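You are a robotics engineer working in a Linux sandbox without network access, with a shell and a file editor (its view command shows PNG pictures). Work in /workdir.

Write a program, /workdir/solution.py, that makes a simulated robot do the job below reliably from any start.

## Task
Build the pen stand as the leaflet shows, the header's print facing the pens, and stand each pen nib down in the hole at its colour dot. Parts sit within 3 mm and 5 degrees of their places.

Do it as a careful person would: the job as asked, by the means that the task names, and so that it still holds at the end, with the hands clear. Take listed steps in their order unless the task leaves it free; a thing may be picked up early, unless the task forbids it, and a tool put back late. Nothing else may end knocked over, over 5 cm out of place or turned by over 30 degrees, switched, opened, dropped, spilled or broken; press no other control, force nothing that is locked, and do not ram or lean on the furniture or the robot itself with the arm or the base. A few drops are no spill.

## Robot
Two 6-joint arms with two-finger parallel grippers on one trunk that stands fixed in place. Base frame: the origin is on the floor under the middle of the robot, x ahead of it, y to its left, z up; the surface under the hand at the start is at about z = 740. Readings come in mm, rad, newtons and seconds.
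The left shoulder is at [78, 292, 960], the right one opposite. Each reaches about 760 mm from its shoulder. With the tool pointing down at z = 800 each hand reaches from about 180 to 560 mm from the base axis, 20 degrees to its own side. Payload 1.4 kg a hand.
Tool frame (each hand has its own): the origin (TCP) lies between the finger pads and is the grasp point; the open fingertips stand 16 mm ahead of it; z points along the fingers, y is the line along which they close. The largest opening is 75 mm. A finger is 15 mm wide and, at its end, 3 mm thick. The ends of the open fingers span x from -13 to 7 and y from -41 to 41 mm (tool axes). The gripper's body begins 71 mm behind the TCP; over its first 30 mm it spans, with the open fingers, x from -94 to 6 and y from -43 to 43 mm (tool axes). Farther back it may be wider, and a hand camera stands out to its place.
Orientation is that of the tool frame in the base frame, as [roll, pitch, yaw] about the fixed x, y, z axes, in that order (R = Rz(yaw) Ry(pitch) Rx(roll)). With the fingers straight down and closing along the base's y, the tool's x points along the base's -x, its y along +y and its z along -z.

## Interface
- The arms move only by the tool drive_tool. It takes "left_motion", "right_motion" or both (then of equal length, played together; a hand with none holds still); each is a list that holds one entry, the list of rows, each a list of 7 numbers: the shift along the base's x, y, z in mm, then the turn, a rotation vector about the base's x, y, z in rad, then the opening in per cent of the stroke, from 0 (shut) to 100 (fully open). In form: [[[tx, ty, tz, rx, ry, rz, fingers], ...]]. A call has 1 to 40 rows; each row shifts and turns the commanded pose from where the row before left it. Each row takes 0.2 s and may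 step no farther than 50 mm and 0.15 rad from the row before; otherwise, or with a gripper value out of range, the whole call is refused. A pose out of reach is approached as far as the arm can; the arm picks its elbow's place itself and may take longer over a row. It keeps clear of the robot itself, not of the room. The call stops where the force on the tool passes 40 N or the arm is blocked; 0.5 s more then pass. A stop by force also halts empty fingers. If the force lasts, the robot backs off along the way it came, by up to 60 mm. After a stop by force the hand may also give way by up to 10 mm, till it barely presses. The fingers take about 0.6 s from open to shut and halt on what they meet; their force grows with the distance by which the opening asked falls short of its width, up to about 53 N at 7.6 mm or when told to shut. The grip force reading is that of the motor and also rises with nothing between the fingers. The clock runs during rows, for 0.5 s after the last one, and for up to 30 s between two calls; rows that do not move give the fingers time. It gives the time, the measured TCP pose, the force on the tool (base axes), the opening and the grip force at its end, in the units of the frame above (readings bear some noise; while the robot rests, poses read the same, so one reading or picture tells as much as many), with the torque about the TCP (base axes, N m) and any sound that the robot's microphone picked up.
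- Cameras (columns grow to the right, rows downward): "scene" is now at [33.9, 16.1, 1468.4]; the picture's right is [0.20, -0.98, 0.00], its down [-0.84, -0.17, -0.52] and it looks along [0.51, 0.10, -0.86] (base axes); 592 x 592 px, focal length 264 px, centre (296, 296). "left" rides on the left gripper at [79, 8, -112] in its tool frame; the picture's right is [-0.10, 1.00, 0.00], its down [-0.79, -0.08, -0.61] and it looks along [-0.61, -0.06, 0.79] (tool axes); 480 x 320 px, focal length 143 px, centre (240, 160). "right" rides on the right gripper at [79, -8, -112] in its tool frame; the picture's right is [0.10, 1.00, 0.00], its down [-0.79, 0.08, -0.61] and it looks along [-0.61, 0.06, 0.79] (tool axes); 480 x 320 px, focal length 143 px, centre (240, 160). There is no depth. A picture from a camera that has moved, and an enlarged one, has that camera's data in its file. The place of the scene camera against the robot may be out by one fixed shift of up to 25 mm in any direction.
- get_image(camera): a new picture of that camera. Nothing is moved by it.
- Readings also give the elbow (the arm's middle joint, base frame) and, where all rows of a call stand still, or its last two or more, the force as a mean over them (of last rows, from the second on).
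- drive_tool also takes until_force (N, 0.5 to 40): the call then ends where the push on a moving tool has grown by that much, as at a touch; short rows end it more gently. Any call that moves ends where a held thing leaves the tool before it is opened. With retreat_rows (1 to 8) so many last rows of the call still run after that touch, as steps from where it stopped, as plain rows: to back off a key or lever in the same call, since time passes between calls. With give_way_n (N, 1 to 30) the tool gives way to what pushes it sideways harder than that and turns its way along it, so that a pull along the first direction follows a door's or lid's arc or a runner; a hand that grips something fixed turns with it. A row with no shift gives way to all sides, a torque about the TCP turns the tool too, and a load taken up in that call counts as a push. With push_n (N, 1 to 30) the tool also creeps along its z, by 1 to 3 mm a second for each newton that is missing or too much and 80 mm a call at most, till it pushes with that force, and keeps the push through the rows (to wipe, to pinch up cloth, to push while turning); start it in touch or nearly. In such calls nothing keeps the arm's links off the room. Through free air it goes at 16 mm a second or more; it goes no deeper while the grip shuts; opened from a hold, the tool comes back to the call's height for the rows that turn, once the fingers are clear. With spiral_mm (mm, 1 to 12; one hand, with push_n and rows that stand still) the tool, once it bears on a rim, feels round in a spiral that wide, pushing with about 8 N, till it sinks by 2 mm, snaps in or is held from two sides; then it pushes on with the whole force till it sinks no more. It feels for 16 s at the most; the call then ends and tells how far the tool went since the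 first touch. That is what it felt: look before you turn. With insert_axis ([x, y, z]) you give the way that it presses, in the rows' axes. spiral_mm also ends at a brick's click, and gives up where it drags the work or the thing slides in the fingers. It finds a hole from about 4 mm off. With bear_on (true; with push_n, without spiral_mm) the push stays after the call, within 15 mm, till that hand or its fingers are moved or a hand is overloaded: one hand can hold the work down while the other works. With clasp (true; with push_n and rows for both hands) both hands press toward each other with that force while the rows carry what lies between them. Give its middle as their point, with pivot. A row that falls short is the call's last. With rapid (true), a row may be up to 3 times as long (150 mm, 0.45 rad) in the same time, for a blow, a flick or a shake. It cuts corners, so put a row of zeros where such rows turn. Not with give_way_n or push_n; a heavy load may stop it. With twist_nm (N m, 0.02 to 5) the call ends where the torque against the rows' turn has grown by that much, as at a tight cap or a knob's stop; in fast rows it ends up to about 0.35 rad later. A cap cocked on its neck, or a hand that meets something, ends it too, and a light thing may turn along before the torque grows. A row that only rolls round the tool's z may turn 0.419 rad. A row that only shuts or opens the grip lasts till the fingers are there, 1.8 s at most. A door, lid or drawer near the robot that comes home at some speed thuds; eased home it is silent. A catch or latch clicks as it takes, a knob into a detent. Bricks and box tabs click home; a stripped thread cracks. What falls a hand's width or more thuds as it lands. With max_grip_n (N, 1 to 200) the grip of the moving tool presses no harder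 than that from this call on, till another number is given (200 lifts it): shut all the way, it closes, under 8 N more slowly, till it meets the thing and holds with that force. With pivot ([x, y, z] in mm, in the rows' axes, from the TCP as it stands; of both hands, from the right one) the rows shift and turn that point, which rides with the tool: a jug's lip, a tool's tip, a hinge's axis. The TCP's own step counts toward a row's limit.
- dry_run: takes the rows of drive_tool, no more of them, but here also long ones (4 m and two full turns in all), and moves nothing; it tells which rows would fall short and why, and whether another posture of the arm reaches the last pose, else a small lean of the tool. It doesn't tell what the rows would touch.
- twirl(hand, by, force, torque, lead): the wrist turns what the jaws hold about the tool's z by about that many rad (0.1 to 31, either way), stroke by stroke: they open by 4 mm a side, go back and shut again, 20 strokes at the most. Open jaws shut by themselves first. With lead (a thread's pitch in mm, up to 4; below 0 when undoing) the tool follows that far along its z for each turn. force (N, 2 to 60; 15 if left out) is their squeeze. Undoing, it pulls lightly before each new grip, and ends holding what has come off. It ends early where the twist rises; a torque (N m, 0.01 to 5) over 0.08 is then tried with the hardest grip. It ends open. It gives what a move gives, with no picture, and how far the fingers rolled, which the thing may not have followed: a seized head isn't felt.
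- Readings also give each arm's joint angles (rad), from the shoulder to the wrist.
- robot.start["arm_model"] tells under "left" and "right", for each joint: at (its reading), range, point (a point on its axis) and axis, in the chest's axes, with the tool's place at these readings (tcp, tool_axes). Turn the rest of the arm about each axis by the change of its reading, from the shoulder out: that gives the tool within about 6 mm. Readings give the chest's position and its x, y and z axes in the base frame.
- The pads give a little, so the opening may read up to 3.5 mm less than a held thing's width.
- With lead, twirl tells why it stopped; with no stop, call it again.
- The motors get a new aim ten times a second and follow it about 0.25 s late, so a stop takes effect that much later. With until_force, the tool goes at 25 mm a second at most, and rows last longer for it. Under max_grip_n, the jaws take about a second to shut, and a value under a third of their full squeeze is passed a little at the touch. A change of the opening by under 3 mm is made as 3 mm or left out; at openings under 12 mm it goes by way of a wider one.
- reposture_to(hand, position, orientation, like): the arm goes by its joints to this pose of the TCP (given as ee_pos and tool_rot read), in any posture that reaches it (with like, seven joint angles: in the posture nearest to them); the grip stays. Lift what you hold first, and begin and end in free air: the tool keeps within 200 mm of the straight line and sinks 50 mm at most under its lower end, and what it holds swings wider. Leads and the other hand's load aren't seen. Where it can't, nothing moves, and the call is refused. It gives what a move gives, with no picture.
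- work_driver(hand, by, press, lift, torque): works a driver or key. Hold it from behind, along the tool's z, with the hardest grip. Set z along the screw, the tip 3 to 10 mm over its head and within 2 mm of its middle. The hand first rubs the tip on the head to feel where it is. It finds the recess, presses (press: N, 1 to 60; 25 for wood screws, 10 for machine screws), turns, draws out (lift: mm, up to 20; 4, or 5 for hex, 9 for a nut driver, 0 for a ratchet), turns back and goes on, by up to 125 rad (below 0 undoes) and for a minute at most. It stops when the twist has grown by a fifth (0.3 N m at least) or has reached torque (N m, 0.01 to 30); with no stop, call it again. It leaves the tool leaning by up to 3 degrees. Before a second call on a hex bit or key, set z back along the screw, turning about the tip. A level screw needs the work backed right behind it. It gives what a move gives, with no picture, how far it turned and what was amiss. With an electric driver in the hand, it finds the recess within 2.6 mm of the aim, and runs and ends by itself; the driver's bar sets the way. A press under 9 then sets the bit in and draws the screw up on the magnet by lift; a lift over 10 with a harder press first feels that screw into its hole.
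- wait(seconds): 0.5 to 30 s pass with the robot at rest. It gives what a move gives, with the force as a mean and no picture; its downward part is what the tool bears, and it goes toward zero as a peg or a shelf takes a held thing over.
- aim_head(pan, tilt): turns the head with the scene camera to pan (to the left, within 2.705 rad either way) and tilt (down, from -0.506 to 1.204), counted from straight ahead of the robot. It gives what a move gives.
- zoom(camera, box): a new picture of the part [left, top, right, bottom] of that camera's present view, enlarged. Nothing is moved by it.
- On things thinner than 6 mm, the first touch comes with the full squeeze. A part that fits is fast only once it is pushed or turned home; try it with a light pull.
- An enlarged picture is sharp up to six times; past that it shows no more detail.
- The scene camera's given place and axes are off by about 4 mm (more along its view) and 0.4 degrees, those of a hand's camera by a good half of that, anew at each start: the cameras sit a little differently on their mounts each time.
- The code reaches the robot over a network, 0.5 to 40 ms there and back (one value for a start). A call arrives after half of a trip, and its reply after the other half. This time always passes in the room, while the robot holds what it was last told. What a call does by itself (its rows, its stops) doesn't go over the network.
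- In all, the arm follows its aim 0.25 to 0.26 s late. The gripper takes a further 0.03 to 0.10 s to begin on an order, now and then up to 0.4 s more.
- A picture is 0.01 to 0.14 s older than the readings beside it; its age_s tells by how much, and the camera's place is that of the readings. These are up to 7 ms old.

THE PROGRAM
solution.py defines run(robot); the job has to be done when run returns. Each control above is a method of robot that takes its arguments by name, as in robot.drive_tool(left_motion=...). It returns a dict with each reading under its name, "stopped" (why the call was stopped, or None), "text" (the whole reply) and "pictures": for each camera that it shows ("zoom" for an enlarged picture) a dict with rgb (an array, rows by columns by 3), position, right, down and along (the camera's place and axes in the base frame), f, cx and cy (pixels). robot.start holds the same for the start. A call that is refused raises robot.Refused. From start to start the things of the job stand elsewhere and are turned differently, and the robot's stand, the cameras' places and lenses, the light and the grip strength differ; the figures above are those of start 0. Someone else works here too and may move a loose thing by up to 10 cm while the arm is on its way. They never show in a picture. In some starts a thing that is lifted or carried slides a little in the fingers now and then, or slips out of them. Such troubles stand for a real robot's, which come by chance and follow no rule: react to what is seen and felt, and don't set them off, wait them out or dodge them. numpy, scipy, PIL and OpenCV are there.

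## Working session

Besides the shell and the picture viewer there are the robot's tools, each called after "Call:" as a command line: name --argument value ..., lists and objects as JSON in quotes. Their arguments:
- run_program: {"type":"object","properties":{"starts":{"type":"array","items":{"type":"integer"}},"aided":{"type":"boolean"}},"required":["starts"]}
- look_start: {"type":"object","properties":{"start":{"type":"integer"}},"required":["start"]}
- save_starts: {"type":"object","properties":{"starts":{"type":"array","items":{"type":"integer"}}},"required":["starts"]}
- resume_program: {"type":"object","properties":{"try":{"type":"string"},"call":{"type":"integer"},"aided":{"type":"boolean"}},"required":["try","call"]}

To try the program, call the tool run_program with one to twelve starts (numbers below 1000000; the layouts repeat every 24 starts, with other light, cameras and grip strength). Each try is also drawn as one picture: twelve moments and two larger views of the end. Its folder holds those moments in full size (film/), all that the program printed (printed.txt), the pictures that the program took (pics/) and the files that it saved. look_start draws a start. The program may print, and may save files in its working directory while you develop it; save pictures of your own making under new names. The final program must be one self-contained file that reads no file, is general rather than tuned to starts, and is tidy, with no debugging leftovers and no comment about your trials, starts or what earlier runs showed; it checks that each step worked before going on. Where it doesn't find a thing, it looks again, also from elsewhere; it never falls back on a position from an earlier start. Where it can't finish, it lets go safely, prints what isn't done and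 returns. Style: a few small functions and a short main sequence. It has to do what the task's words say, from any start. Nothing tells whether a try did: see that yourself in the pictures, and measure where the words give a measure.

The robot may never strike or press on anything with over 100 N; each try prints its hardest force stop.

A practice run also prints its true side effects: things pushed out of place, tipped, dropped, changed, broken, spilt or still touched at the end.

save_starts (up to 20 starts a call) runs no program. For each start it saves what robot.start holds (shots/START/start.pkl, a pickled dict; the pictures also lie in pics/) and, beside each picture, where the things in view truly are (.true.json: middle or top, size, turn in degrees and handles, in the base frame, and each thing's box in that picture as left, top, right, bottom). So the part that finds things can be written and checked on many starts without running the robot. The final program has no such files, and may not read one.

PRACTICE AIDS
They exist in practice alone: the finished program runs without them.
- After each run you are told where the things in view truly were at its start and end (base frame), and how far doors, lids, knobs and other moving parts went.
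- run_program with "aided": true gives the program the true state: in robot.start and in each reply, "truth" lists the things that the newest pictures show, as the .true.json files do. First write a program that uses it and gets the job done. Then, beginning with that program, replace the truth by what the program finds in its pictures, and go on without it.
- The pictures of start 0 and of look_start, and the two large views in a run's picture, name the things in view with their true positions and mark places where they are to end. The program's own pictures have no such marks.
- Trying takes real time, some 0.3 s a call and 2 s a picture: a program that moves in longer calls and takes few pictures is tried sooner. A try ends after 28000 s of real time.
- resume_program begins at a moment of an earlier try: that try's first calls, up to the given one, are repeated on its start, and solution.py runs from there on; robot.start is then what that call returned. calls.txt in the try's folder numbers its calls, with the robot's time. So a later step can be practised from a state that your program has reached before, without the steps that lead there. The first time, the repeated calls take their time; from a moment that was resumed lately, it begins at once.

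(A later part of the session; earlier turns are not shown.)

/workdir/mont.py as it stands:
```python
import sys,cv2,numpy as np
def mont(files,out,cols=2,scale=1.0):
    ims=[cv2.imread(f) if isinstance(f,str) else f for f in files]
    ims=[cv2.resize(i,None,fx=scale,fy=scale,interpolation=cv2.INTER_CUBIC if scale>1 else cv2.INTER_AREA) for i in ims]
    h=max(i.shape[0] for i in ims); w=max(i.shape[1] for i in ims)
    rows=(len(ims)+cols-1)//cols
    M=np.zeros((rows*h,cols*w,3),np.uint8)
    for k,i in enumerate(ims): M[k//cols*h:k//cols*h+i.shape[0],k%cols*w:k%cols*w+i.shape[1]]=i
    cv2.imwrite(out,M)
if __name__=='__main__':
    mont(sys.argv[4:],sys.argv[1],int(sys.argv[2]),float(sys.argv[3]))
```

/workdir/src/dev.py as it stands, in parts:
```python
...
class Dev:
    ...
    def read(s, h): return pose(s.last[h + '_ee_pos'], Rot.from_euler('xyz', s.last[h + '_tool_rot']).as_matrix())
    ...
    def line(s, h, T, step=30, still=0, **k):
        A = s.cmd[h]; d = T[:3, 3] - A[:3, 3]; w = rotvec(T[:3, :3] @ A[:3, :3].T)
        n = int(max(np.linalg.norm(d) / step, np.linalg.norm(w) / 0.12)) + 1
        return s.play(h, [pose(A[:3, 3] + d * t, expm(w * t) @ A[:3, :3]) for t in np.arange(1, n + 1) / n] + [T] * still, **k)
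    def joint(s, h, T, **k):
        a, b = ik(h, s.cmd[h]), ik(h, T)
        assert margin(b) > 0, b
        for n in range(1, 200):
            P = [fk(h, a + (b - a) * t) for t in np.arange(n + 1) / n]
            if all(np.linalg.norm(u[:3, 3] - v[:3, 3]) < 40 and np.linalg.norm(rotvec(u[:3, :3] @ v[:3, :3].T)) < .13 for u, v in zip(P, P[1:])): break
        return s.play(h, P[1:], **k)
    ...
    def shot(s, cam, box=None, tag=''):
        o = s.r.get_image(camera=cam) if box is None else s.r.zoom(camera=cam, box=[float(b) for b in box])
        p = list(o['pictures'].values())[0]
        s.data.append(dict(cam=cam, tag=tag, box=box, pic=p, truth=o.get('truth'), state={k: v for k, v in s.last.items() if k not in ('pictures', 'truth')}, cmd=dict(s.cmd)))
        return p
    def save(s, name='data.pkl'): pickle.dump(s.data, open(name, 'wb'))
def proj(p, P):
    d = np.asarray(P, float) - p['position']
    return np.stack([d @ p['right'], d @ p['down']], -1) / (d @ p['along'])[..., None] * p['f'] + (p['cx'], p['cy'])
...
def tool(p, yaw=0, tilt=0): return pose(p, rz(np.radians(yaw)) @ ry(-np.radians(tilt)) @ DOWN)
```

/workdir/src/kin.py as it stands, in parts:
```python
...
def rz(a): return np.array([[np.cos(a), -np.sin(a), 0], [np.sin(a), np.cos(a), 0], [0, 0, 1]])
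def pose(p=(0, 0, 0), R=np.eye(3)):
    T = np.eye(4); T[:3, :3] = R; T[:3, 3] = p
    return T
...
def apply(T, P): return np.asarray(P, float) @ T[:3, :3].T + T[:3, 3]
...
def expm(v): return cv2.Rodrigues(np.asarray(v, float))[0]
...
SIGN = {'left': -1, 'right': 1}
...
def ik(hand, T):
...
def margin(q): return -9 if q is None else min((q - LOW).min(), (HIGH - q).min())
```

```bash
cd /workdir; R=$(ls -d runs/* | tail -1); ls $R $R/pics; cat $R/printed.txt
```

```text
runs/005_start0:
calls.txt
data.pkl
film
film.png
pics
printed.txt
solution.py

runs/005_start0/pics:
000_left.json
000_left.png
000_right.json
000_right.png
000_scene.json
000_scene.png
003_scene.json
003_scene.png
062_scene.json
062_scene.png
065_zoom.json
065_zoom.png
066_right.json
066_right.png
070_zoom.json
070_zoom.png
071_right.json
071_right.png
074_zoom.json
074_zoom.png
075_right.json
075_right.png
079_zoom.json
079_zoom.png
080_right.json
080_right.png
084_zoom.json
084_zoom.png
085_right.json
085_right.png
089_zoom.json
089_zoom.png
090_right.json
090_right.png
091_zoom.json
091_zoom.png
092_zoom.json
092_zoom.png
[{'name': 'pen stand base', 'centre': [452.0, 101.0, 751.0], 'size': [196.0, 140.0, 22.0], 'yaw': -83.0, 'tilt': 0, 'foot_top_z': [740.0, 762.0]}, {'name': 'side panel', 'centre': [326.0, 426.0, 809.0], 'size': [5.0, 106.0, 117.0], 'yaw': -6.0, 'tilt': 0, 'foot_top_z': [751.0, 868.0]}, {'name': 'sid
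(array([-0.3,  1.1, -0.4]), array([0.3 , 0.09, 0.11]))
(array([ 0.7, -1.7, -0.6]), array([-0.21,  0.24,  0.41]))
time: 8.5
left_ee_pos: [169.3, 480.8, 1009.6]
left_tool_rot: [3.137, 0.002, -2.267]
left_wrist_force: [0.3, -0.2, 0.2]
left_ft_torque: [-0.02, 0.01, 0.03]
left_gripper_width: 74.9
left_finger_force: 0.1
left_joint angles: [-0.998, -0.063, 0.0, 1.77, 1.433, 1.576, -0.122]
left_elbow: [62.2, 303.1, 1222.9]
right_ee_pos: [328.2, -59.8, 901.1]
right_tool_rot: [3.138, -0.002, -2.443]
right_wrist_force: [-0.4, 0.0, -0.4]
right_ft_torque: [0.0, 0.03, 0.03]
right_gripper_width: 74.9
right_finger_force: 0.0
right_joint angles: [0.726, 0.541, 0.0, 1.45, 1.152, 1.567, 0.028]
right_elbow: [177.1, -195.8, 1185.8]
right joints allow a turn about the tool's z of: [2.094, -2.094]
chest position: [-0.1, 0.0, 960.0]
chest axes: [[1.0, 0.0, 0.0], [0.0, 1.0, 0.0], [0.0, 0.0, 1.0]]
head pan, tilt: [0.199, 1.028]
(array([-1.8,  0.2,  1.1]), array([0.08, 0.22, 0.03]))
0 1 [0.  0.7 1. ] [-1.   0.7  1. ] [ 0.16  0.13 -0.09] [-0.5, -0.4, -0.2]
0 1 [0.4 0.7 1.2] [-1.6  0.7  1.2] [ 0.23  0.04 -0.09] [0.1, -1.0, 0.1]
0 1 [1.6 0.8 1.3] [-1.4  0.8  1.3] [ 0.23  0.04 -0.2 ] [-0.2, -0.3, -0.1]
0 1 [2.5 0.9 1.4] [-1.5  0.9  1.4] [ 0.3  -0.04 -0.32] [0.4, -0.8, 1.1]
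0 1 [3.7 1.4 0.4] [-1.3  1.4  0.4] [ 0.3  -0.04 -0.32] [-0.1, 0.0, 0.1]
0 1 [5.6 0.7 0.7] [-0.4  0.7  0.7] [ 0.34 -0.09 -0.43] [-0.5, -1.0, 0.0]
0 -1 [5.1 1.5 0.8] [0.1 1.5 0.8] [ 0.42 -0.18 -0.32] [1.7, 1.5, 0.5]
0 -1 [5.  1.1 0.5] [1.  1.1 0.5] [ 0.34 -0.09 -0.26] [-0.2, -0.1, 0.1]
0 -1 [ 3.4  0.9 -0.2] [ 0.4  0.9 -0.2] [ 0.23  0.04 -0.2 ] [1.0, 0.8, 0.4]
0 -1 [ 2.4  0.1 -1. ] [ 0.4  0.1 -1. ] [ 0.08  0.22 -0.2 ] [0.8, 1.4, -0.1]
0 -1 [ 2.  -0.3 -1.3] [ 1.  -0.3 -1.3] [-0.03  0.35 -0.2 ] [0.5, 1.0, -0.3]
0 -1 [ 0.8 -1.7 -1.5] [ 0.8 -1.7 -1.5] [-0.17  0.53 -0.38] [1.3, 0.8, -0.9]
0 3 [ 2.4 -0.3 -1. ] [-0.6 -0.3 -1. ] [ 0.05  0.26 -0.43] [-0.9, -0.8, -0.7]
0 3 [5.4 1.1 0.9] [-0.6  1.1  0.9] [ 0.42 -0.18 -0.32] [-1.9, -1.7, -0.7]
0 -3 [ 3.5  0.4 -0.3] [ 0.5  0.4 -0.3] [ 0.23  0.04 -0.2 ] [0.1, 0.7, -0.8]
0 -3 [ 0.2 -0.5 -2.5] [ 0.2 -0.5 -2.5] [-0.26  0.45 -0.2 ] [0.5, 0.4, -0.4]
1 1 [ 0.1 -0.5 -2.6] [ 0.1 -1.5 -2.6] [-0.26  0.45 -0.2 ] [0.8, 1.1, 0.4]
1 1 [-1.5  0.  -2.6] [-1.5 -2.  -2.6] [-0.37  0.59 -0.09] [-1.1, -0.7, 0.4]
1 1 [-1.2  1.1 -2.8] [-1.2 -1.9 -2.8] [-0.26  0.45 -0.09] [0.7, -0.1, -0.2]
1 1 [-0.6  2.9 -1.4] [-0.6 -1.1 -1.4] [-0.15  0.32 -0.09] [0.0, -1.5, 0.4]
1 1 [-0.1  4.2 -0.4] [-0.1 -0.8 -0.4] [ 0.16  0.13 -0.09] [-0.6, -1.7, 0.1]
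1 1 [-0.4  5.7  0.2] [-0.4 -0.3  0.2] [ 0.22 -0.04 -0.09] [-1.5, -0.6, -0.4]
1 -1 [0.1 5.5 0.2] [0.1 0.5 0.2] [ 0.3  -0.12 -0.09] [0.5, 0.0, 0.3]
1 -1 [ 0.4  4.4 -0.5] [ 0.4  0.4 -0.5] [ 0.19  0.01 -0.2 ] [0.3, 0.2, 0.4]
1 -1 [-0.6  4.2 -0.7] [-0.6  1.2 -0.7] [ 0.07  0.06 -0.2 ] [0.7, -0.3, -0.4]
1 -1 [-0.7  3.6 -0.8] [-0.7  1.6 -0.8] [-0.    0.15 -0.2 ] [0.3, 0.6, -0.1]
1 -1 [-1.6  1.9 -1.4] [-1.6  0.9 -1.4] [-0.11  0.28 -0.32] [1.9, 0.7, 1.1]
1 -1 [-1.7  0.4 -2.4] [-1.7  0.4 -2.4] [-0.26  0.45 -0.2 ] [0.3, 0.3, -0.1]
1 3 [-2.3  2.1 -2.5] [-2.3 -0.9 -2.5] [-0.14  0.4  -0.09] [-0.7, 0.2, -0.4]
1 3 [0.2 6.1 1.1] [0.2 0.1 1.1] [ 0.45 -0.22 -0.09] [-0.5, -0.5, -0.2]
1 -3 [-0.3  4.4 -0.3] [-0.3  1.4 -0.3] [ 0.27  0.   -0.2 ] [0.6, 1.0, 0.8]
1 -3 [-2.3  1.  -2.1] [-2.3  1.  -2.1] [-0.19  0.37 -0.2 ] [0.9, -0.1, -0.3]
2 1 [-2.2  0.8 -2. ] [-2.2  0.8 -3. ] [-0.19  0.37 -0.32] [0.3, 0.1, -1.1]
2 1 [-2.3  0.9 -1.7] [-2.3  0.9 -3.7] [-0.26  0.45 -0.32] [0.9, -0.1, -0.5]
2 1 [-1.7  0.  -1.3] [-1.7  0.  -4.3] [-0.26  0.45 -0.32] [-0.9, -0.1, -0.4]
2 1 [-1.7  0.2 -0.5] [-1.7  0.2 -4.5] [-0.19  0.37 -0.32] [-0.6, 0.5, 0.0]
2 1 [-2.  -0.2  0.2] [-2.  -0.2 -4.8] [-0.19  0.37 -0.32] [0.4, 0.3, -1.4]
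2 1 [-1.8  0.6  2.3] [-1.8  0.6 -3.7] [-0.11  0.28 -0.2 ] [-1.3, 0.0, 0.3]
2 -1 [-1.6  0.3  2.4] [-1.6  0.3 -2.6] [-0.11  0.28 -0.2 ] [0.6, 0.5, -0.9]
2 -1 [-1.5  0.4  2.4] [-1.5  0.4 -1.6] [-0.08  0.23 -0.2 ] [-0.4, 0.3, -0.5]
2 -1 [-1.4  0.4  2.3] [-1.4  0.4 -0.7] [-0.08  0.23 -0.2 ] [0.2, 0.1, 0.2]
2 -1 [-1.3  0.5  2.2] [-1.3  0.5  0.2] [-0.08  0.23 -0.2 ] [0.2, -0.2, 0.6]
2 -1 [-2.4  1.2  1.1] [-2.4  1.2  0.1] [ 0.03  0.1  -0.15] [1.9, 2.0, -0.2]
2 -1 [-2.1 -0.2  0.2] [-2.1 -0.2  0.2] [-0.11  0.28 -0.2 ] [0.8, -0.5, 0.4]
2 3 [-2.6  0.1  0.4] [-2.6  0.1 -2.6] [-0.19  0.37 -0.2 ] [-1.7, -0.3, -0.3]
2 3 [0.  0.7 4. ] [ 0.   0.7 -2. ] [ 0.14 -0.03 -0.32] [1.7, 1.5, 0.1]
2 -3 [-0.6  1.4  3.1] [-0.6  1.4  0.1] [ 0.07  0.06 -0.2 ] [0.0, 0.5, 0.4]
2 -3 [-1.5  0.2  0. ] [-1.5  0.2  0. ] [-0.    0.15 -0.2 ] [0.2, 0.1, -0.2]
time: 47.6
left_ee_pos: [169.2, 480.5, 1009.3]
left_tool_rot: [3.137, 0.002, -2.267]
left_wrist_force: [0.6, 0.5, 0.0]
left_mean force: [0.15, 0.24, 0.18]
left_ft_torque: [-0.01, 0.03, 0.01]
left_gripper_width: 74.9
left_finger_force: 0.0
left_joint angles: [-0.998, -0.065, 0.0, 1.772, 1.433, 1.576, -0.124]
left_elbow: [62.2, 303.1, 1222.9]
right_ee_pos: [328.4, -59.9, 900.0]
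right_tool_rot: [3.14, -0.004, -2.447]
right_wrist_force: [-0.1, 0.3, 0.8]
right_mean force: [0.19, 0.33, 0.14]
right_ft_torque: [0.05, 0.02, 0.04]
right_gripper_width: 74.9
right_finger_force: 0.1
right_joint angles: [0.726, 0.545, 0.0, 1.449, 1.152, 1.569, 0.031]
right_elbow: [176.9, -196.1, 1185.8]
chest position: [-0.1, 0.0, 960.0]
chest axes: [[1.0, 0.0, 0.0], [0.0, 1.0, 0.0], [0.0, 0.0, 1.0]]
head pan, tilt: [0.199, 1.028]
time 69.67752528190613
(array([-1.6,  0.1,  0. ]), array([-0.08,  0.23, -0.2 ])) 74.9 0.1
(array([-1. , -1.1, -2.3]), array([-0.33,  0.22, -0.71])) 74.9 0.1
(array([-0.1, -0.2,  0.4]), array([-0.22,  0.08, -0.42])) 0.0 40.6
(array([0. , 0.5, 0.5]), array([ 0.14, -0.11,  0.2 ])) 0.0 41.0
(array([ 0.4,  0.2, -1.7]), array([-0.  ,  0.65, -0.41])) 0.0 40.1
(array([-0.8, -0.5,  0.8]), array([ 0.51,  0.01, -0.42])) 29.9 0.0
time 91.19392848014832
```

```bash
cd /workdir; P=runs/005_start0/pics; python3 mont.py /tmp/a.png 3 0.85 $P/0{65,70,74,79,84,89}_zoom.png; python3 mont.py /tmp/b.png 3 1 $P/0{66,71,75,80,85,90}_right.png $P/09[12]_zoom.png; cat $P/09[12]_zoom.json
```

```text
{"position": [385.2, -118.1, 1011.8], "right": [-0.7036, -0.7106, -0.0069], "down": [-0.5626, 0.5512, 0.6162], "along": [-0.434, 0.4375, -0.7876], "f": 570.8, "cx": 240.0, "cy": 240.0, "age_s": 0.09}{"position": [385.2, -118.1, 1011.8], "right": [-0.7036, -0.7106, -0.0069], "down": [-0.5626, 0.5512, 0.6162], "along": [-0.434, 0.4375, -0.7876], "f": 570.8, "cx": 240.0, "cy": 160.0, "age_s": 0.097}
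```

View /tmp/a.png

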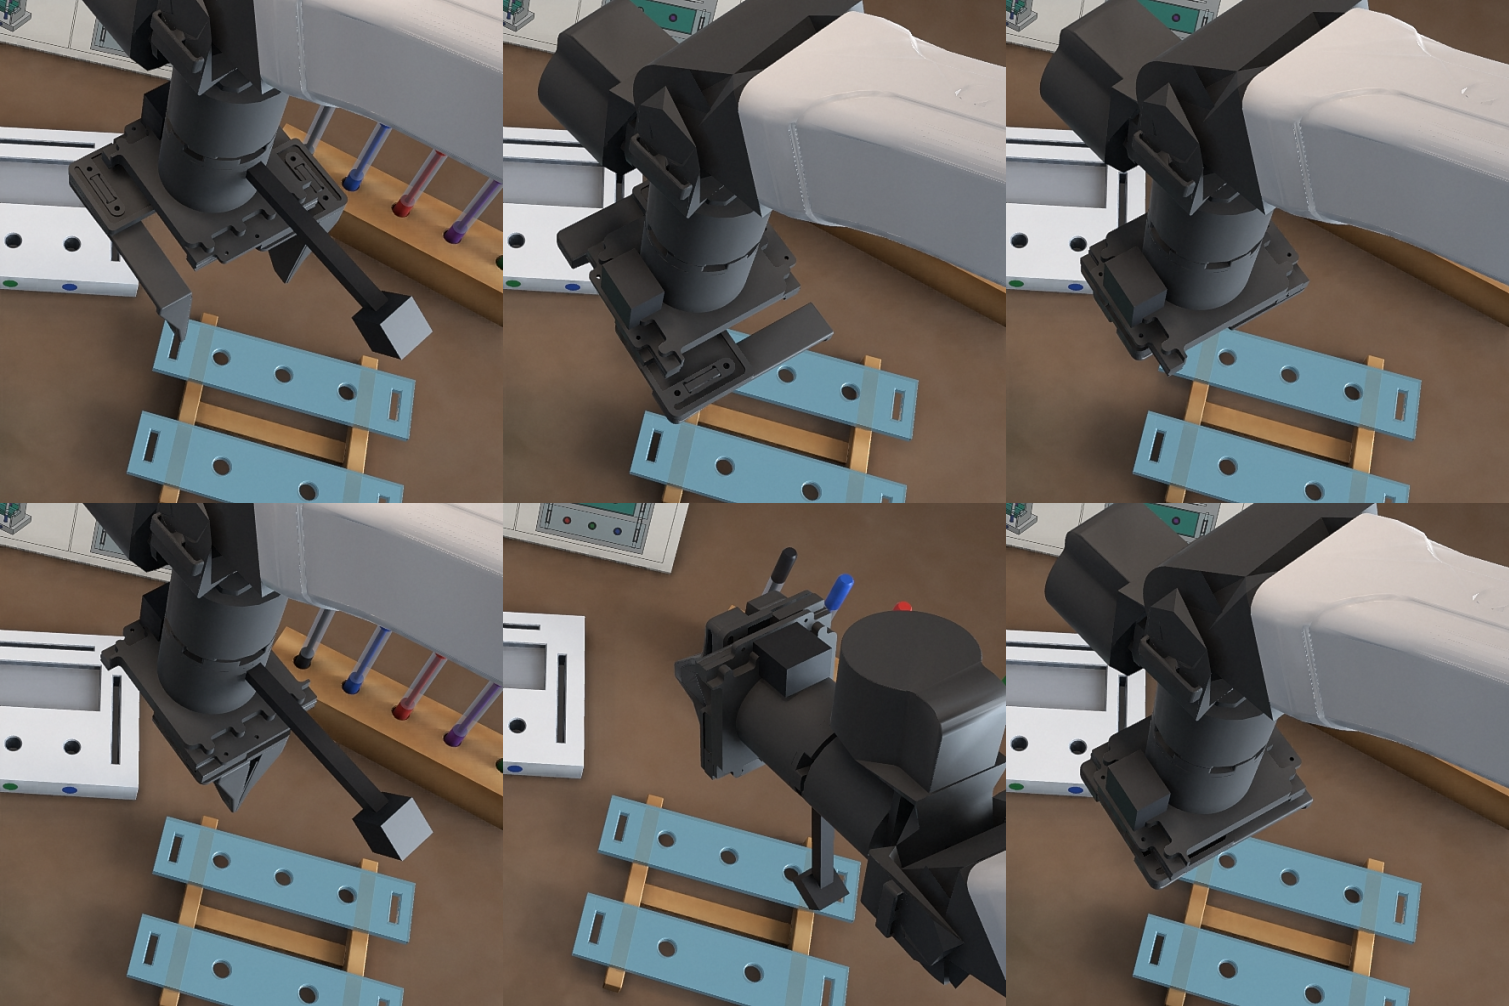

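View /tmp/b.png

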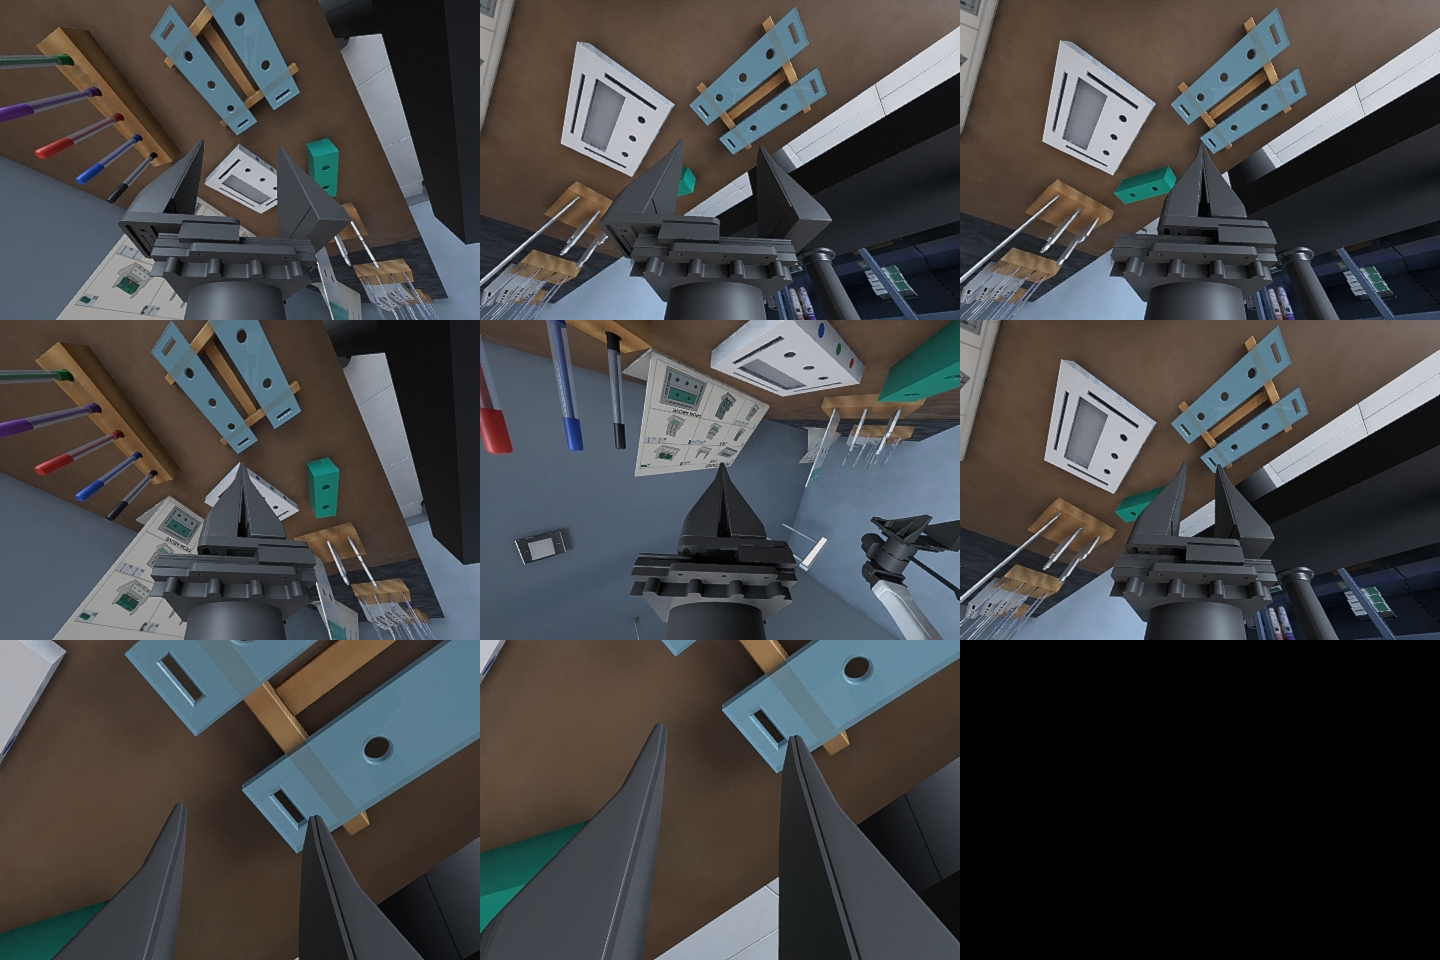

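```bash
cd /workdir; cat > /tmp/r.py <<'E'
import cv2,numpy as np,json
exec(open('src/kin.py').read()); exec(open('src/dev.py').read())
P='runs/004_start0/pics/'
def load(n):
    p={k:np.array(v) for k,v in json.load(open(P+n+'.json')).items()}; p['rgb']=cv2.imread(P+n+'.png'); return p
def rect(p,T,xr,yr,s=4):
    X,Y=np.meshgrid(np.arange(xr[0],xr[1],1/s),np.arange(yr[1],yr[0],-1/s))
    uv=proj(p,apply(T,np.stack([X,Y,0*X],-1))).astype(np.float32)
    im=cv2.remap(p['rgb'],uv[...,0]-.5,uv[...,1]-.5,cv2.INTER_CUBIC)
    for x in range(-200,200,10):
        u=int((x-xr[0])*s); cv2.line(im,(u,0),(u,12 if x%50==0 else 6),(0,255,255),1)
        v=int((yr[1]-x)*s); cv2.line(im,(0,v),(12 if x%50==0 else 6,v),(0,255,255),1)
    return im
a=rect(load('009_zoom'),pose((452,101,762),rz(np.radians(-83))),(-125,125),(-100,100))
b=rect(load('010_zoom'),pose((305,-115,760),rz(np.radians(-96))),(-125,125),(-100,100))
cv2.imwrite('/tmp/a.png',np.vstack([a,b]))
E
python3 /tmp/r.py
```

```text
(no output)
```

View /tmp/a.png

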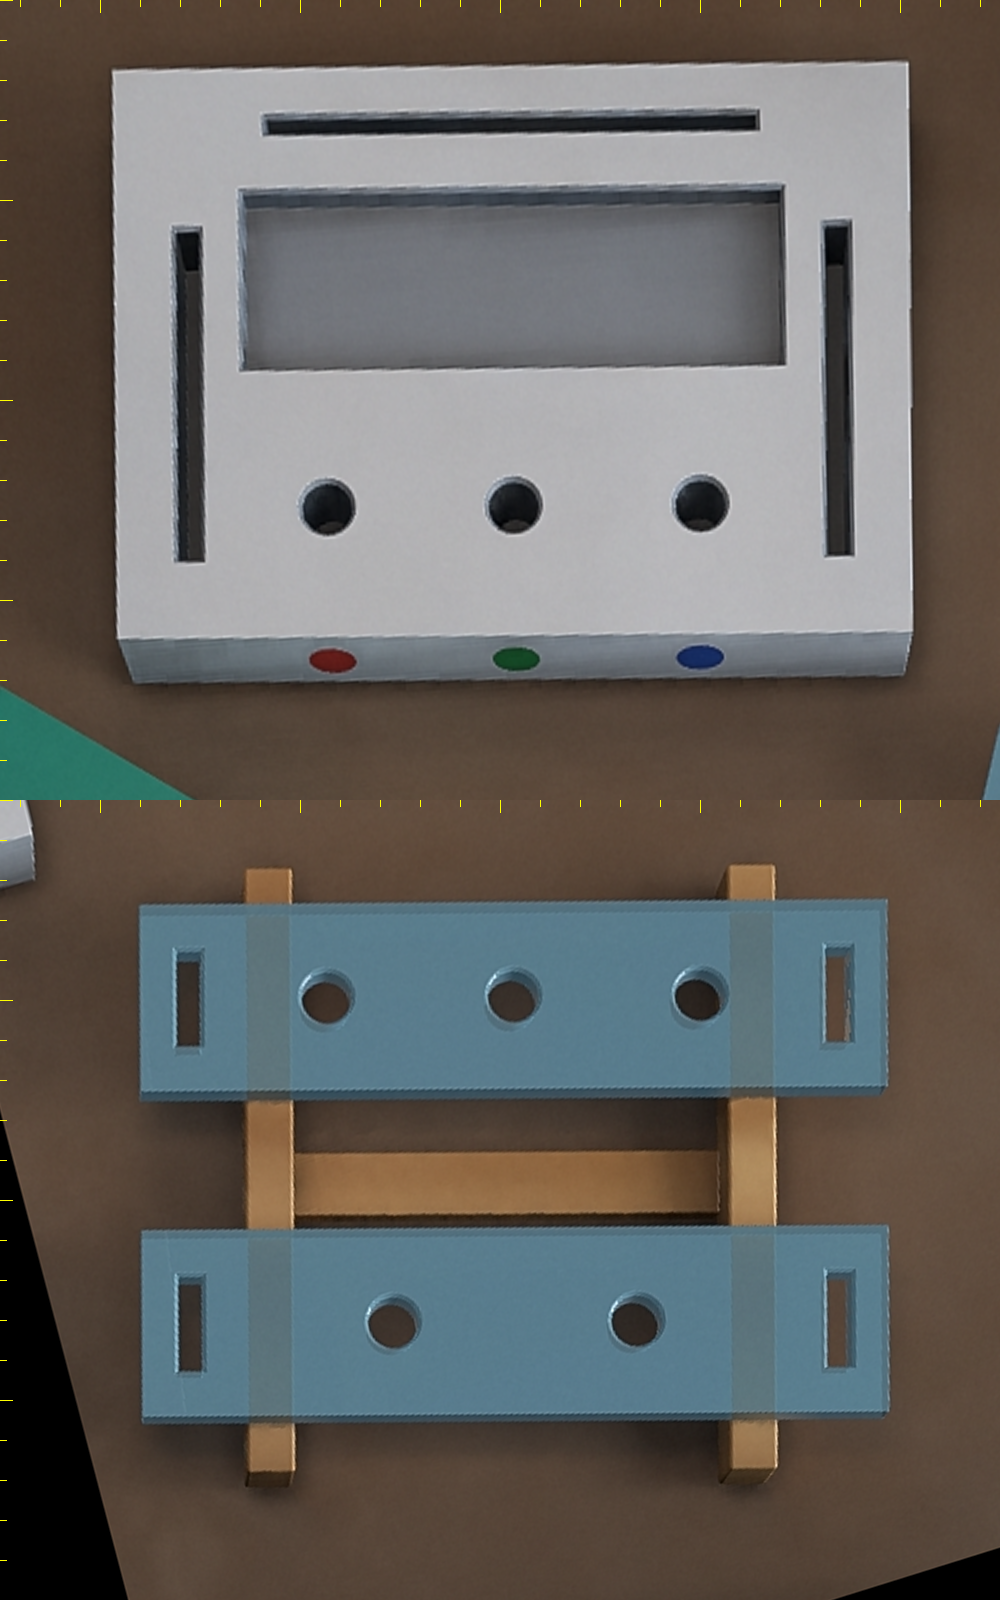

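```bash
cd /workdir; cat >> src/dev.py <<'E'
def cam_of(h, T):
    s = -SIGN[h]
    R = np.array([[-0.10 * s, 1, 0], [-0.79, -0.08 * s, -0.61], [-0.61, -0.06 * s, 0.79]]).T
    C = T @ pose((79, 8 * s, -112), R)
    return dict(position=C[:3, 3], right=C[:3, 0], down=C[:3, 1], along=C[:3, 2], f=142.7, cx=240, cy=160)
def thing(robot, name): return [t for t in robot.start['truth'] if name in t['name']]
def tpose(t): return pose(t['centre'], rz(np.radians(t['yaw'])))
def corners(t): return apply(tpose(t), np.array([[i, j, k] for i in (-.5, .5) for j in (-.5, .5) for k in (-.5, .5)]) * t['size'])
def box_of(p, P, pad, W=480, H=320):
    uv = proj(p, P); a = np.maximum(uv.min(0) - pad, 0); b = np.minimum(uv.max(0) + pad, (W, H)); return [*a, *b]
PARK = {'left': tool((170, 480, 1010), 50), 'right': tool((170, -480, 1010), -50)}
E
cat > /tmp/e.py <<'E'
def run(robot):
    d=Dev(robot); rng=np.random.default_rng(1); t0=time.time()
    for h in SIGN: d.joint(h,PARK[h])
    sc=d.shot('scene'); robot.start['truth']=d.data[-1]['truth']
    for n in ('stand base','slotted','header','step block','plate rest','pen block'):
        t=thing(robot,n)[0]; c=proj(sc,np.array(t['centre'])); d.shot('scene',[c[0]-55,c[1]-55,c[0]+55,c[1]+55],n)
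    b=thing(robot,'stand base')[0]; tp=0; npic=0
    for h in SIGN:
        Ts=[]
        while len(Ts)<22:
            T=tool(np.array([b['centre'][0],b['centre'][1],0])+rng.uniform((-170,-90,820),(30,60,930)),rng.uniform(-150,150),0)
            T[:3,:3]=expm(rng.normal(0,.3,3)*[1,1,0])@T[:3,:3]
            c=cam_of(h,T); uv=proj(c,corners(b))
            if margin(ik(h,T))<.08 or c['position'][2]<900 or uv[:,1].min()<5 or uv[:,1].max()>185 or abs(uv[:,0]-240).max()>235 or ((corners(b)-c['position'])@c['along']).min()<50: continue
            Ts.append(T)
        Ts.sort(key=lambda T:ik(h,T)[5]); Ts=Ts[::2]+Ts[1::2][::-1]
        d.joint(h,tool((300,b['centre'][1],1000),40*SIGN[h]))
        for i,T in enumerate(Ts):
            d.joint(h,T); t1=time.time(); d.shot(h,box_of(cam_of(h,d.read(h)),corners(b),22),'arm'); tp+=time.time()-t1; npic+=1
            if i%7==3:
                for v in ((4,0,0),(-4,0,0),(0,4,0),(0,-4,0)):
                    d.line(h,pose(v)@d.cmd[h]); d.shot(h,box_of(cam_of(h,d.read(h)),corners(b),22),'arm')
        d.joint(h,tool((300,b['centre'][1],1000),40*SIGN[h])); d.joint(h,PARK[h])
    print('time',time.time()-t0,tp/npic)
    d.save()
E
cat src/kin.py src/dev.py /tmp/e.py > solution.py
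```

```text
(no output)
```

Call:
run_program --starts '[0,22]' --aided true

```text
start 0: the program crashed; ended at 5 s after 7 calls; force stops 0; side effects: none; picture: runs/006_start0/film.png
truly, at the start (base frame, mm): pen stand base middle [452.0, 101.0, 751.0], turned -83.0 degrees; side panel middle [326.0, 426.0, 809.0], turned -6.0 degrees; side panel middle [380.0, 418.0, 809.0], turned 174.0 degrees; header board middle [446.0, 420.0, 871.0], turned -96.0 degrees; step block middle [299.0, 158.0, 763.0], turned -114.0 degrees; three-hole plate middle [345.0, -119.0, 757.0], turned -96.0 degrees; two-hole plate middle [265.0, -111.0, 757.0], turned -96.0 degrees; stick pen middle [522.0, -119.0, 820.0], turned -113.0 degrees; stick pen middle [506.0, -158.0, 820.0], turned -113.0 degrees; stick pen middle [490.0, -196.0, 820.0], turned -113.0 degrees; stick pen middle [473.0, -235.0, 820.0], turned -113.0 degrees; stick pen middle [457.0, -274.0, 820.0], turned -113.0 degrees; slotted block middle [386.0, 427.0, 753.0], turned -96.0 degrees; plate rest middle [305.0, -115.0, 747.0], turned -96.0 degrees; pen block middle [490.0, -195.0, 760.0], turned -113.0 degrees
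truly, at the end (base frame, mm): pen stand base middle [452.0, 101.0, 751.0], turned -83.0 degrees; side panel middle [326.0, 426.0, 809.0], turned -6.0 degrees; side panel middle [380.0, 418.0, 809.0], turned 174.0 degrees; header board middle [446.0, 420.0, 871.0], turned -96.0 degrees; step block middle [299.0, 158.0, 763.0], turned -114.0 degrees; three-hole plate middle [345.0, -119.0, 757.0], turned -96.0 degrees; two-hole plate middle [265.0, -111.0, 757.0], turned -96.0 degrees; stick pen middle [522.0, -119.0, 820.0], turned -113.0 degrees; stick pen middle [506.0, -158.0, 820.0], turned -113.0 degrees; stick pen middle [490.0, -196.0, 820.0], turned -113.0 degrees; stick pen middle [473.0, -235.0, 820.0], turned -113.0 degrees; stick pen middle [457.0, -274.0, 820.0], turned -113.0 degrees; slotted block middle [386.0, 427.0, 753.0], turned -96.0 degrees
Traceback (most recent call last):
  File "solution.py", line 108, in run
    t=thing(robot,n)[0]; c=proj(sc,np.array(t['centre'])); d.shot('scene',[c[0]-55,c[1]-55,c[0]+55,c[1]+55],n)
      ~~~~~~~~~~~~~~^^^
IndexError: list index out of range

start 22: the program crashed; ended at 5 s after 8 calls; force stops 0; side effects: none; picture: runs/006_start22/film.png
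truly, at the start (base frame, mm): pen stand base middle [431.0, 92.0, 751.0], turned -79.0 degrees; side panel middle [352.0, 339.0, 809.0], turned 7.0 degrees; side panel middle [407.0, 344.0, 809.0], turned -173.0 degrees; header board middle [471.0, 360.0, 871.0], turned -83.0 degrees; step block middle [255.0, 71.0, 763.0], turned -30.0 degrees; three-hole plate middle [366.0, -258.0, 757.0], turned -101.0 degrees; two-hole plate middle [288.0, -242.0, 757.0], turned -101.0 degrees; stick pen middle [470.0, -133.0, 820.0], turned -78.0 degrees; stick pen middle [479.0, -174.0, 820.0], turned -78.0 degrees; stick pen middle [488.0, -215.0, 820.0], turned -78.0 degrees; stick pen middle [496.0, -256.0, 820.0], turned -78.0 degrees; stick pen middle [505.0, -297.0, 820.0], turned -78.0 degrees; plate rest middle [327.0, -250.0, 747.0], turned -101.0 degrees; slotted block middle [411.0, 353.0, 753.0], turned -83.0 degrees; pen block middle [487.0, -213.0, 760.0], turned -78.0 degrees; leaflet middle [702.0, 150.0, 873.0], turned -79.0 degrees
truly, at the end (base frame, mm): pen stand base middle [431.0, 92.0, 751.0], turned -79.0 degrees; side panel middle [352.0, 339.0, 809.0], turned 7.0 degrees; side panel middle [407.0, 344.0, 809.0], turned -173.0 degrees; header board middle [471.0, 360.0, 871.0], turned -83.0 degrees; step block middle [255.0, 71.0, 763.0], turned -30.0 degrees; three-hole plate middle [366.0, -258.0, 757.0], turned -101.0 degrees; two-hole plate middle [288.0, -242.0, 757.0], turned -101.0 degrees; stick pen middle [470.0, -133.0, 820.0], turned -78.0 degrees; stick pen middle [479.0, -174.0, 820.0], turned -78.0 degrees; stick pen middle [488.0, -215.0, 820.0], turned -78.0 degrees; stick pen middle [496.0, -256.0, 820.0], turned -78.0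 degrees; stick pen middle [505.0, -297.0, 820.0], turned -78.0 degrees; slotted block middle [411.0, 353.0, 753.0], turned -83.0 degrees; plate rest middle [327.0, -250.0, 747.0], turned -101.0 degrees
Traceback (most recent call last):
  File "solution.py", line 108, in run
    t=thing(robot,n)[0]; c=proj(sc,np.array(t['centre'])); d.shot('scene',[c[0]-55,c[1]-55,c[0]+55,c[1]+55],n)
      ~~~~~~~~~~~~~~^^^
IndexError: list index out of range
```

```bash
cd /workdir; ls runs
```

```text
002_start1
004_start0
005_start0
006_start0
006_start22
```

```bash
cd /workdir; sed -i "s/robot.start\['truth'\]=d.data\[-1\]\['truth'\]/robot.start['truth']=robot.start['truth']+d.data[-1]['truth']/; s/'plate rest',/'three-hole',/" /tmp/e.py; cat src/kin.py src/dev.py /tmp/e.py > solution.py
```

```text
(no output)
```

Call:
run_program --starts '[0,22]' --aided true

```text
start 0: the program crashed; ended at 64 s after 80 calls; force stops 0; side effects: none; picture: runs/007_start0/film.png
truly, at the start (base frame, mm): pen stand base middle [452.0, 101.0, 751.0], turned -83.0 degrees; side panel middle [326.0, 426.0, 809.0], turned -6.0 degrees; side panel middle [380.0, 418.0, 809.0], turned 174.0 degrees; header board middle [446.0, 420.0, 871.0], turned -96.0 degrees; step block middle [299.0, 158.0, 763.0], turned -114.0 degrees; three-hole plate middle [345.0, -119.0, 757.0], turned -96.0 degrees; two-hole plate middle [265.0, -111.0, 757.0], turned -96.0 degrees; stick pen middle [522.0, -119.0, 820.0], turned -113.0 degrees; stick pen middle [506.0, -158.0, 820.0], turned -113.0 degrees; stick pen middle [490.0, -196.0, 820.0], turned -113.0 degrees; stick pen middle [473.0, -235.0, 820.0], turned -113.0 degrees; stick pen middle [457.0, -274.0, 820.0],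 turned -113.0 degrees; slotted block middle [386.0, 427.0, 753.0], turned -96.0 degrees; plate rest middle [305.0, -115.0, 747.0], turned -96.0 degrees; pen block middle [490.0, -195.0, 760.0], turned -113.0 degrees
truly, at the end (base frame, mm): pen stand base middle [452.0, 101.0, 751.0], turned -83.0 degrees; side panel middle [326.0, 426.0, 809.0], turned -6.0 degrees; side panel middle [380.0, 418.0, 809.0], turned 174.0 degrees; header board middle [446.0, 420.0, 871.0], turned -96.0 degrees; step block middle [314.0, 248.0, 763.0], turned -116.0 degrees; three-hole plate middle [345.0, -119.0, 757.0], turned -96.0 degrees; two-hole plate middle [265.0, -111.0, 757.0], turned -96.0 degrees; stick pen middle [522.0, -119.0, 820.0], turned -113.0 degrees; stick pen middle [506.0, -158.0, 820.0], turned -113.0 degrees; stick pen middle [490.0, -196.0, 820.0], turned -113.0 degrees; stick pen middle [473.0, -235.0, 820.0], turned -113.0 degrees; stick pen middle [457.0, -274.0, 820.0], turned -113.0 degrees; slotted block middle [386.0, 427.0, 753.0], turned -96.0 degrees
Traceback (most recent call last):
  File "solution.py", line 119, in run
    d.joint(h,tool((300,b['centre'][1],1000),40*SIGN[h]))
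    ~~~~~~~^^^^^^^^^^^^^^^^^^^^^^^^^^^^^^^^^^^^^^^^^^^^^^
  File "solution.py", line 73, in joint
    assert margin(b) > 0, b
           ^^^^^^^^^^^^^
AssertionError: None

start 22: the program crashed; ended at 64 s after 80 calls; force stops 0; side effects: none; picture: runs/007_start22/film.png
truly, at the start (base frame, mm): pen stand base middle [431.0, 92.0, 751.0], turned -79.0 degrees; side panel middle [352.0, 339.0, 809.0], turned 7.0 degrees; side panel middle [407.0, 344.0, 809.0], turned -173.0 degrees; header board middle [471.0, 360.0, 871.0], turned -83.0 degrees; step block middle [255.0, 71.0, 763.0], turned -30.0 degrees; three-hole plate middle [366.0, -258.0, 757.0], turned -101.0 degrees; two-hole plate middle [288.0, -242.0, 757.0], turned -101.0 degrees; stick pen middle [470.0, -133.0, 820.0], turned -78.0 degrees; stick pen middle [479.0, -174.0, 820.0], turned -78.0 degrees; stick pen middle [488.0, -215.0, 820.0], turned -78.0 degrees; stick pen middle [496.0, -256.0, 820.0], turned -78.0 degrees; stick pen middle [505.0, -297.0, 820.0], turned -78.0 degrees; plate rest middle [327.0, -250.0, 747.0], turned -101.0 degrees; slotted block middle [411.0, 353.0, 753.0], turned -83.0 degrees; pen block middle [487.0, -213.0, 760.0], turned -78.0 degrees; leaflet middle [702.0, 150.0, 873.0], turned -79.0 degrees
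truly, at the end (base frame, mm): pen stand base middle [431.0, 92.0, 751.0], turned -79.0 degrees; side panel middle [352.0, 339.0, 809.0], turned 7.0 degrees; side panel middle [407.0, 344.0, 809.0], turned -173.0 degrees; header board middle [471.0, 360.0, 871.0], turned -83.0 degrees; step block middle [255.0, 71.0, 763.0], turned -30.0 degrees; three-hole plate middle [366.0, -258.0, 757.0], turned -101.0 degrees; two-hole plate middle [288.0, -242.0, 757.0], turned -101.0 degrees; stick pen middle [470.0, -133.0, 820.0], turned -78.0 degrees; stick pen middle [479.0, -174.0, 820.0], turned -78.0 degrees; stick pen middle [488.0, -215.0, 820.0], turned -78.0 degrees; stick pen middle [496.0, -256.0, 820.0], turned -78.0 degrees; stick pen middle [505.0, -297.0, 820.0], turned -78.0 degrees; slotted block middle [411.0, 353.0, 753.0], turned -83.0 degrees; plate rest middle [327.0, -250.0, 747.0], turned -101.0 degrees
Traceback (most recent call last):
  File "solution.py", line 119, in run
    d.joint(h,tool((300,b['centre'][1],1000),40*SIGN[h]))
    ~~~~~~~^^^^^^^^^^^^^^^^^^^^^^^^^^^^^^^^^^^^^^^^^^^^^^
  File "solution.py", line 73, in joint
    assert margin(b) > 0, b
           ^^^^^^^^^^^^^
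AssertionError: None
```

```bash
cd /workdir; ls -l --time-style=full-iso runs/007*/printed.txt; cat runs/007*/printed.txt
```

```text
-rw-r--r-- 1 agent agent 521 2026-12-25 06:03:32.519513821 +0000 runs/007_start0/printed.txt
-rw-r--r-- 1 agent agent 521 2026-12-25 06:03:30.971513756 +0000 runs/007_start22/printed.txt
Traceback (most recent call last):
  File "solution.py", line 119, in run
    d.joint(h,tool((300,b['centre'][1],1000),40*SIGN[h]))
    ~~~~~~~^^^^^^^^^^^^^^^^^^^^^^^^^^^^^^^^^^^^^^^^^^^^^^
  File "solution.py", line 73, in joint
    assert margin(b) > 0, b
           ^^^^^^^^^^^^^
AssertionError: None
Traceback (most recent call last):
  File "solution.py", line 119, in run
    d.joint(h,tool((300,b['centre'][1],1000),40*SIGN[h]))
    ~~~~~~~^^^^^^^^^^^^^^^^^^^^^^^^^^^^^^^^^^^^^^^^^^^^^^
  File "solution.py", line 73, in joint
    assert margin(b) > 0, b
           ^^^^^^^^^^^^^
AssertionError: None
```

```bash
cd /workdir; sed -i "s/tool((300,b\['centre'\]\[1\],1000),40\*SIGN\[h\])/tool((300,-60*SIGN[h],960),40*SIGN[h])/g" /tmp/e.py; cat src/kin.py src/dev.py /tmp/e.py > solution.py
```

```text
(no output)
```

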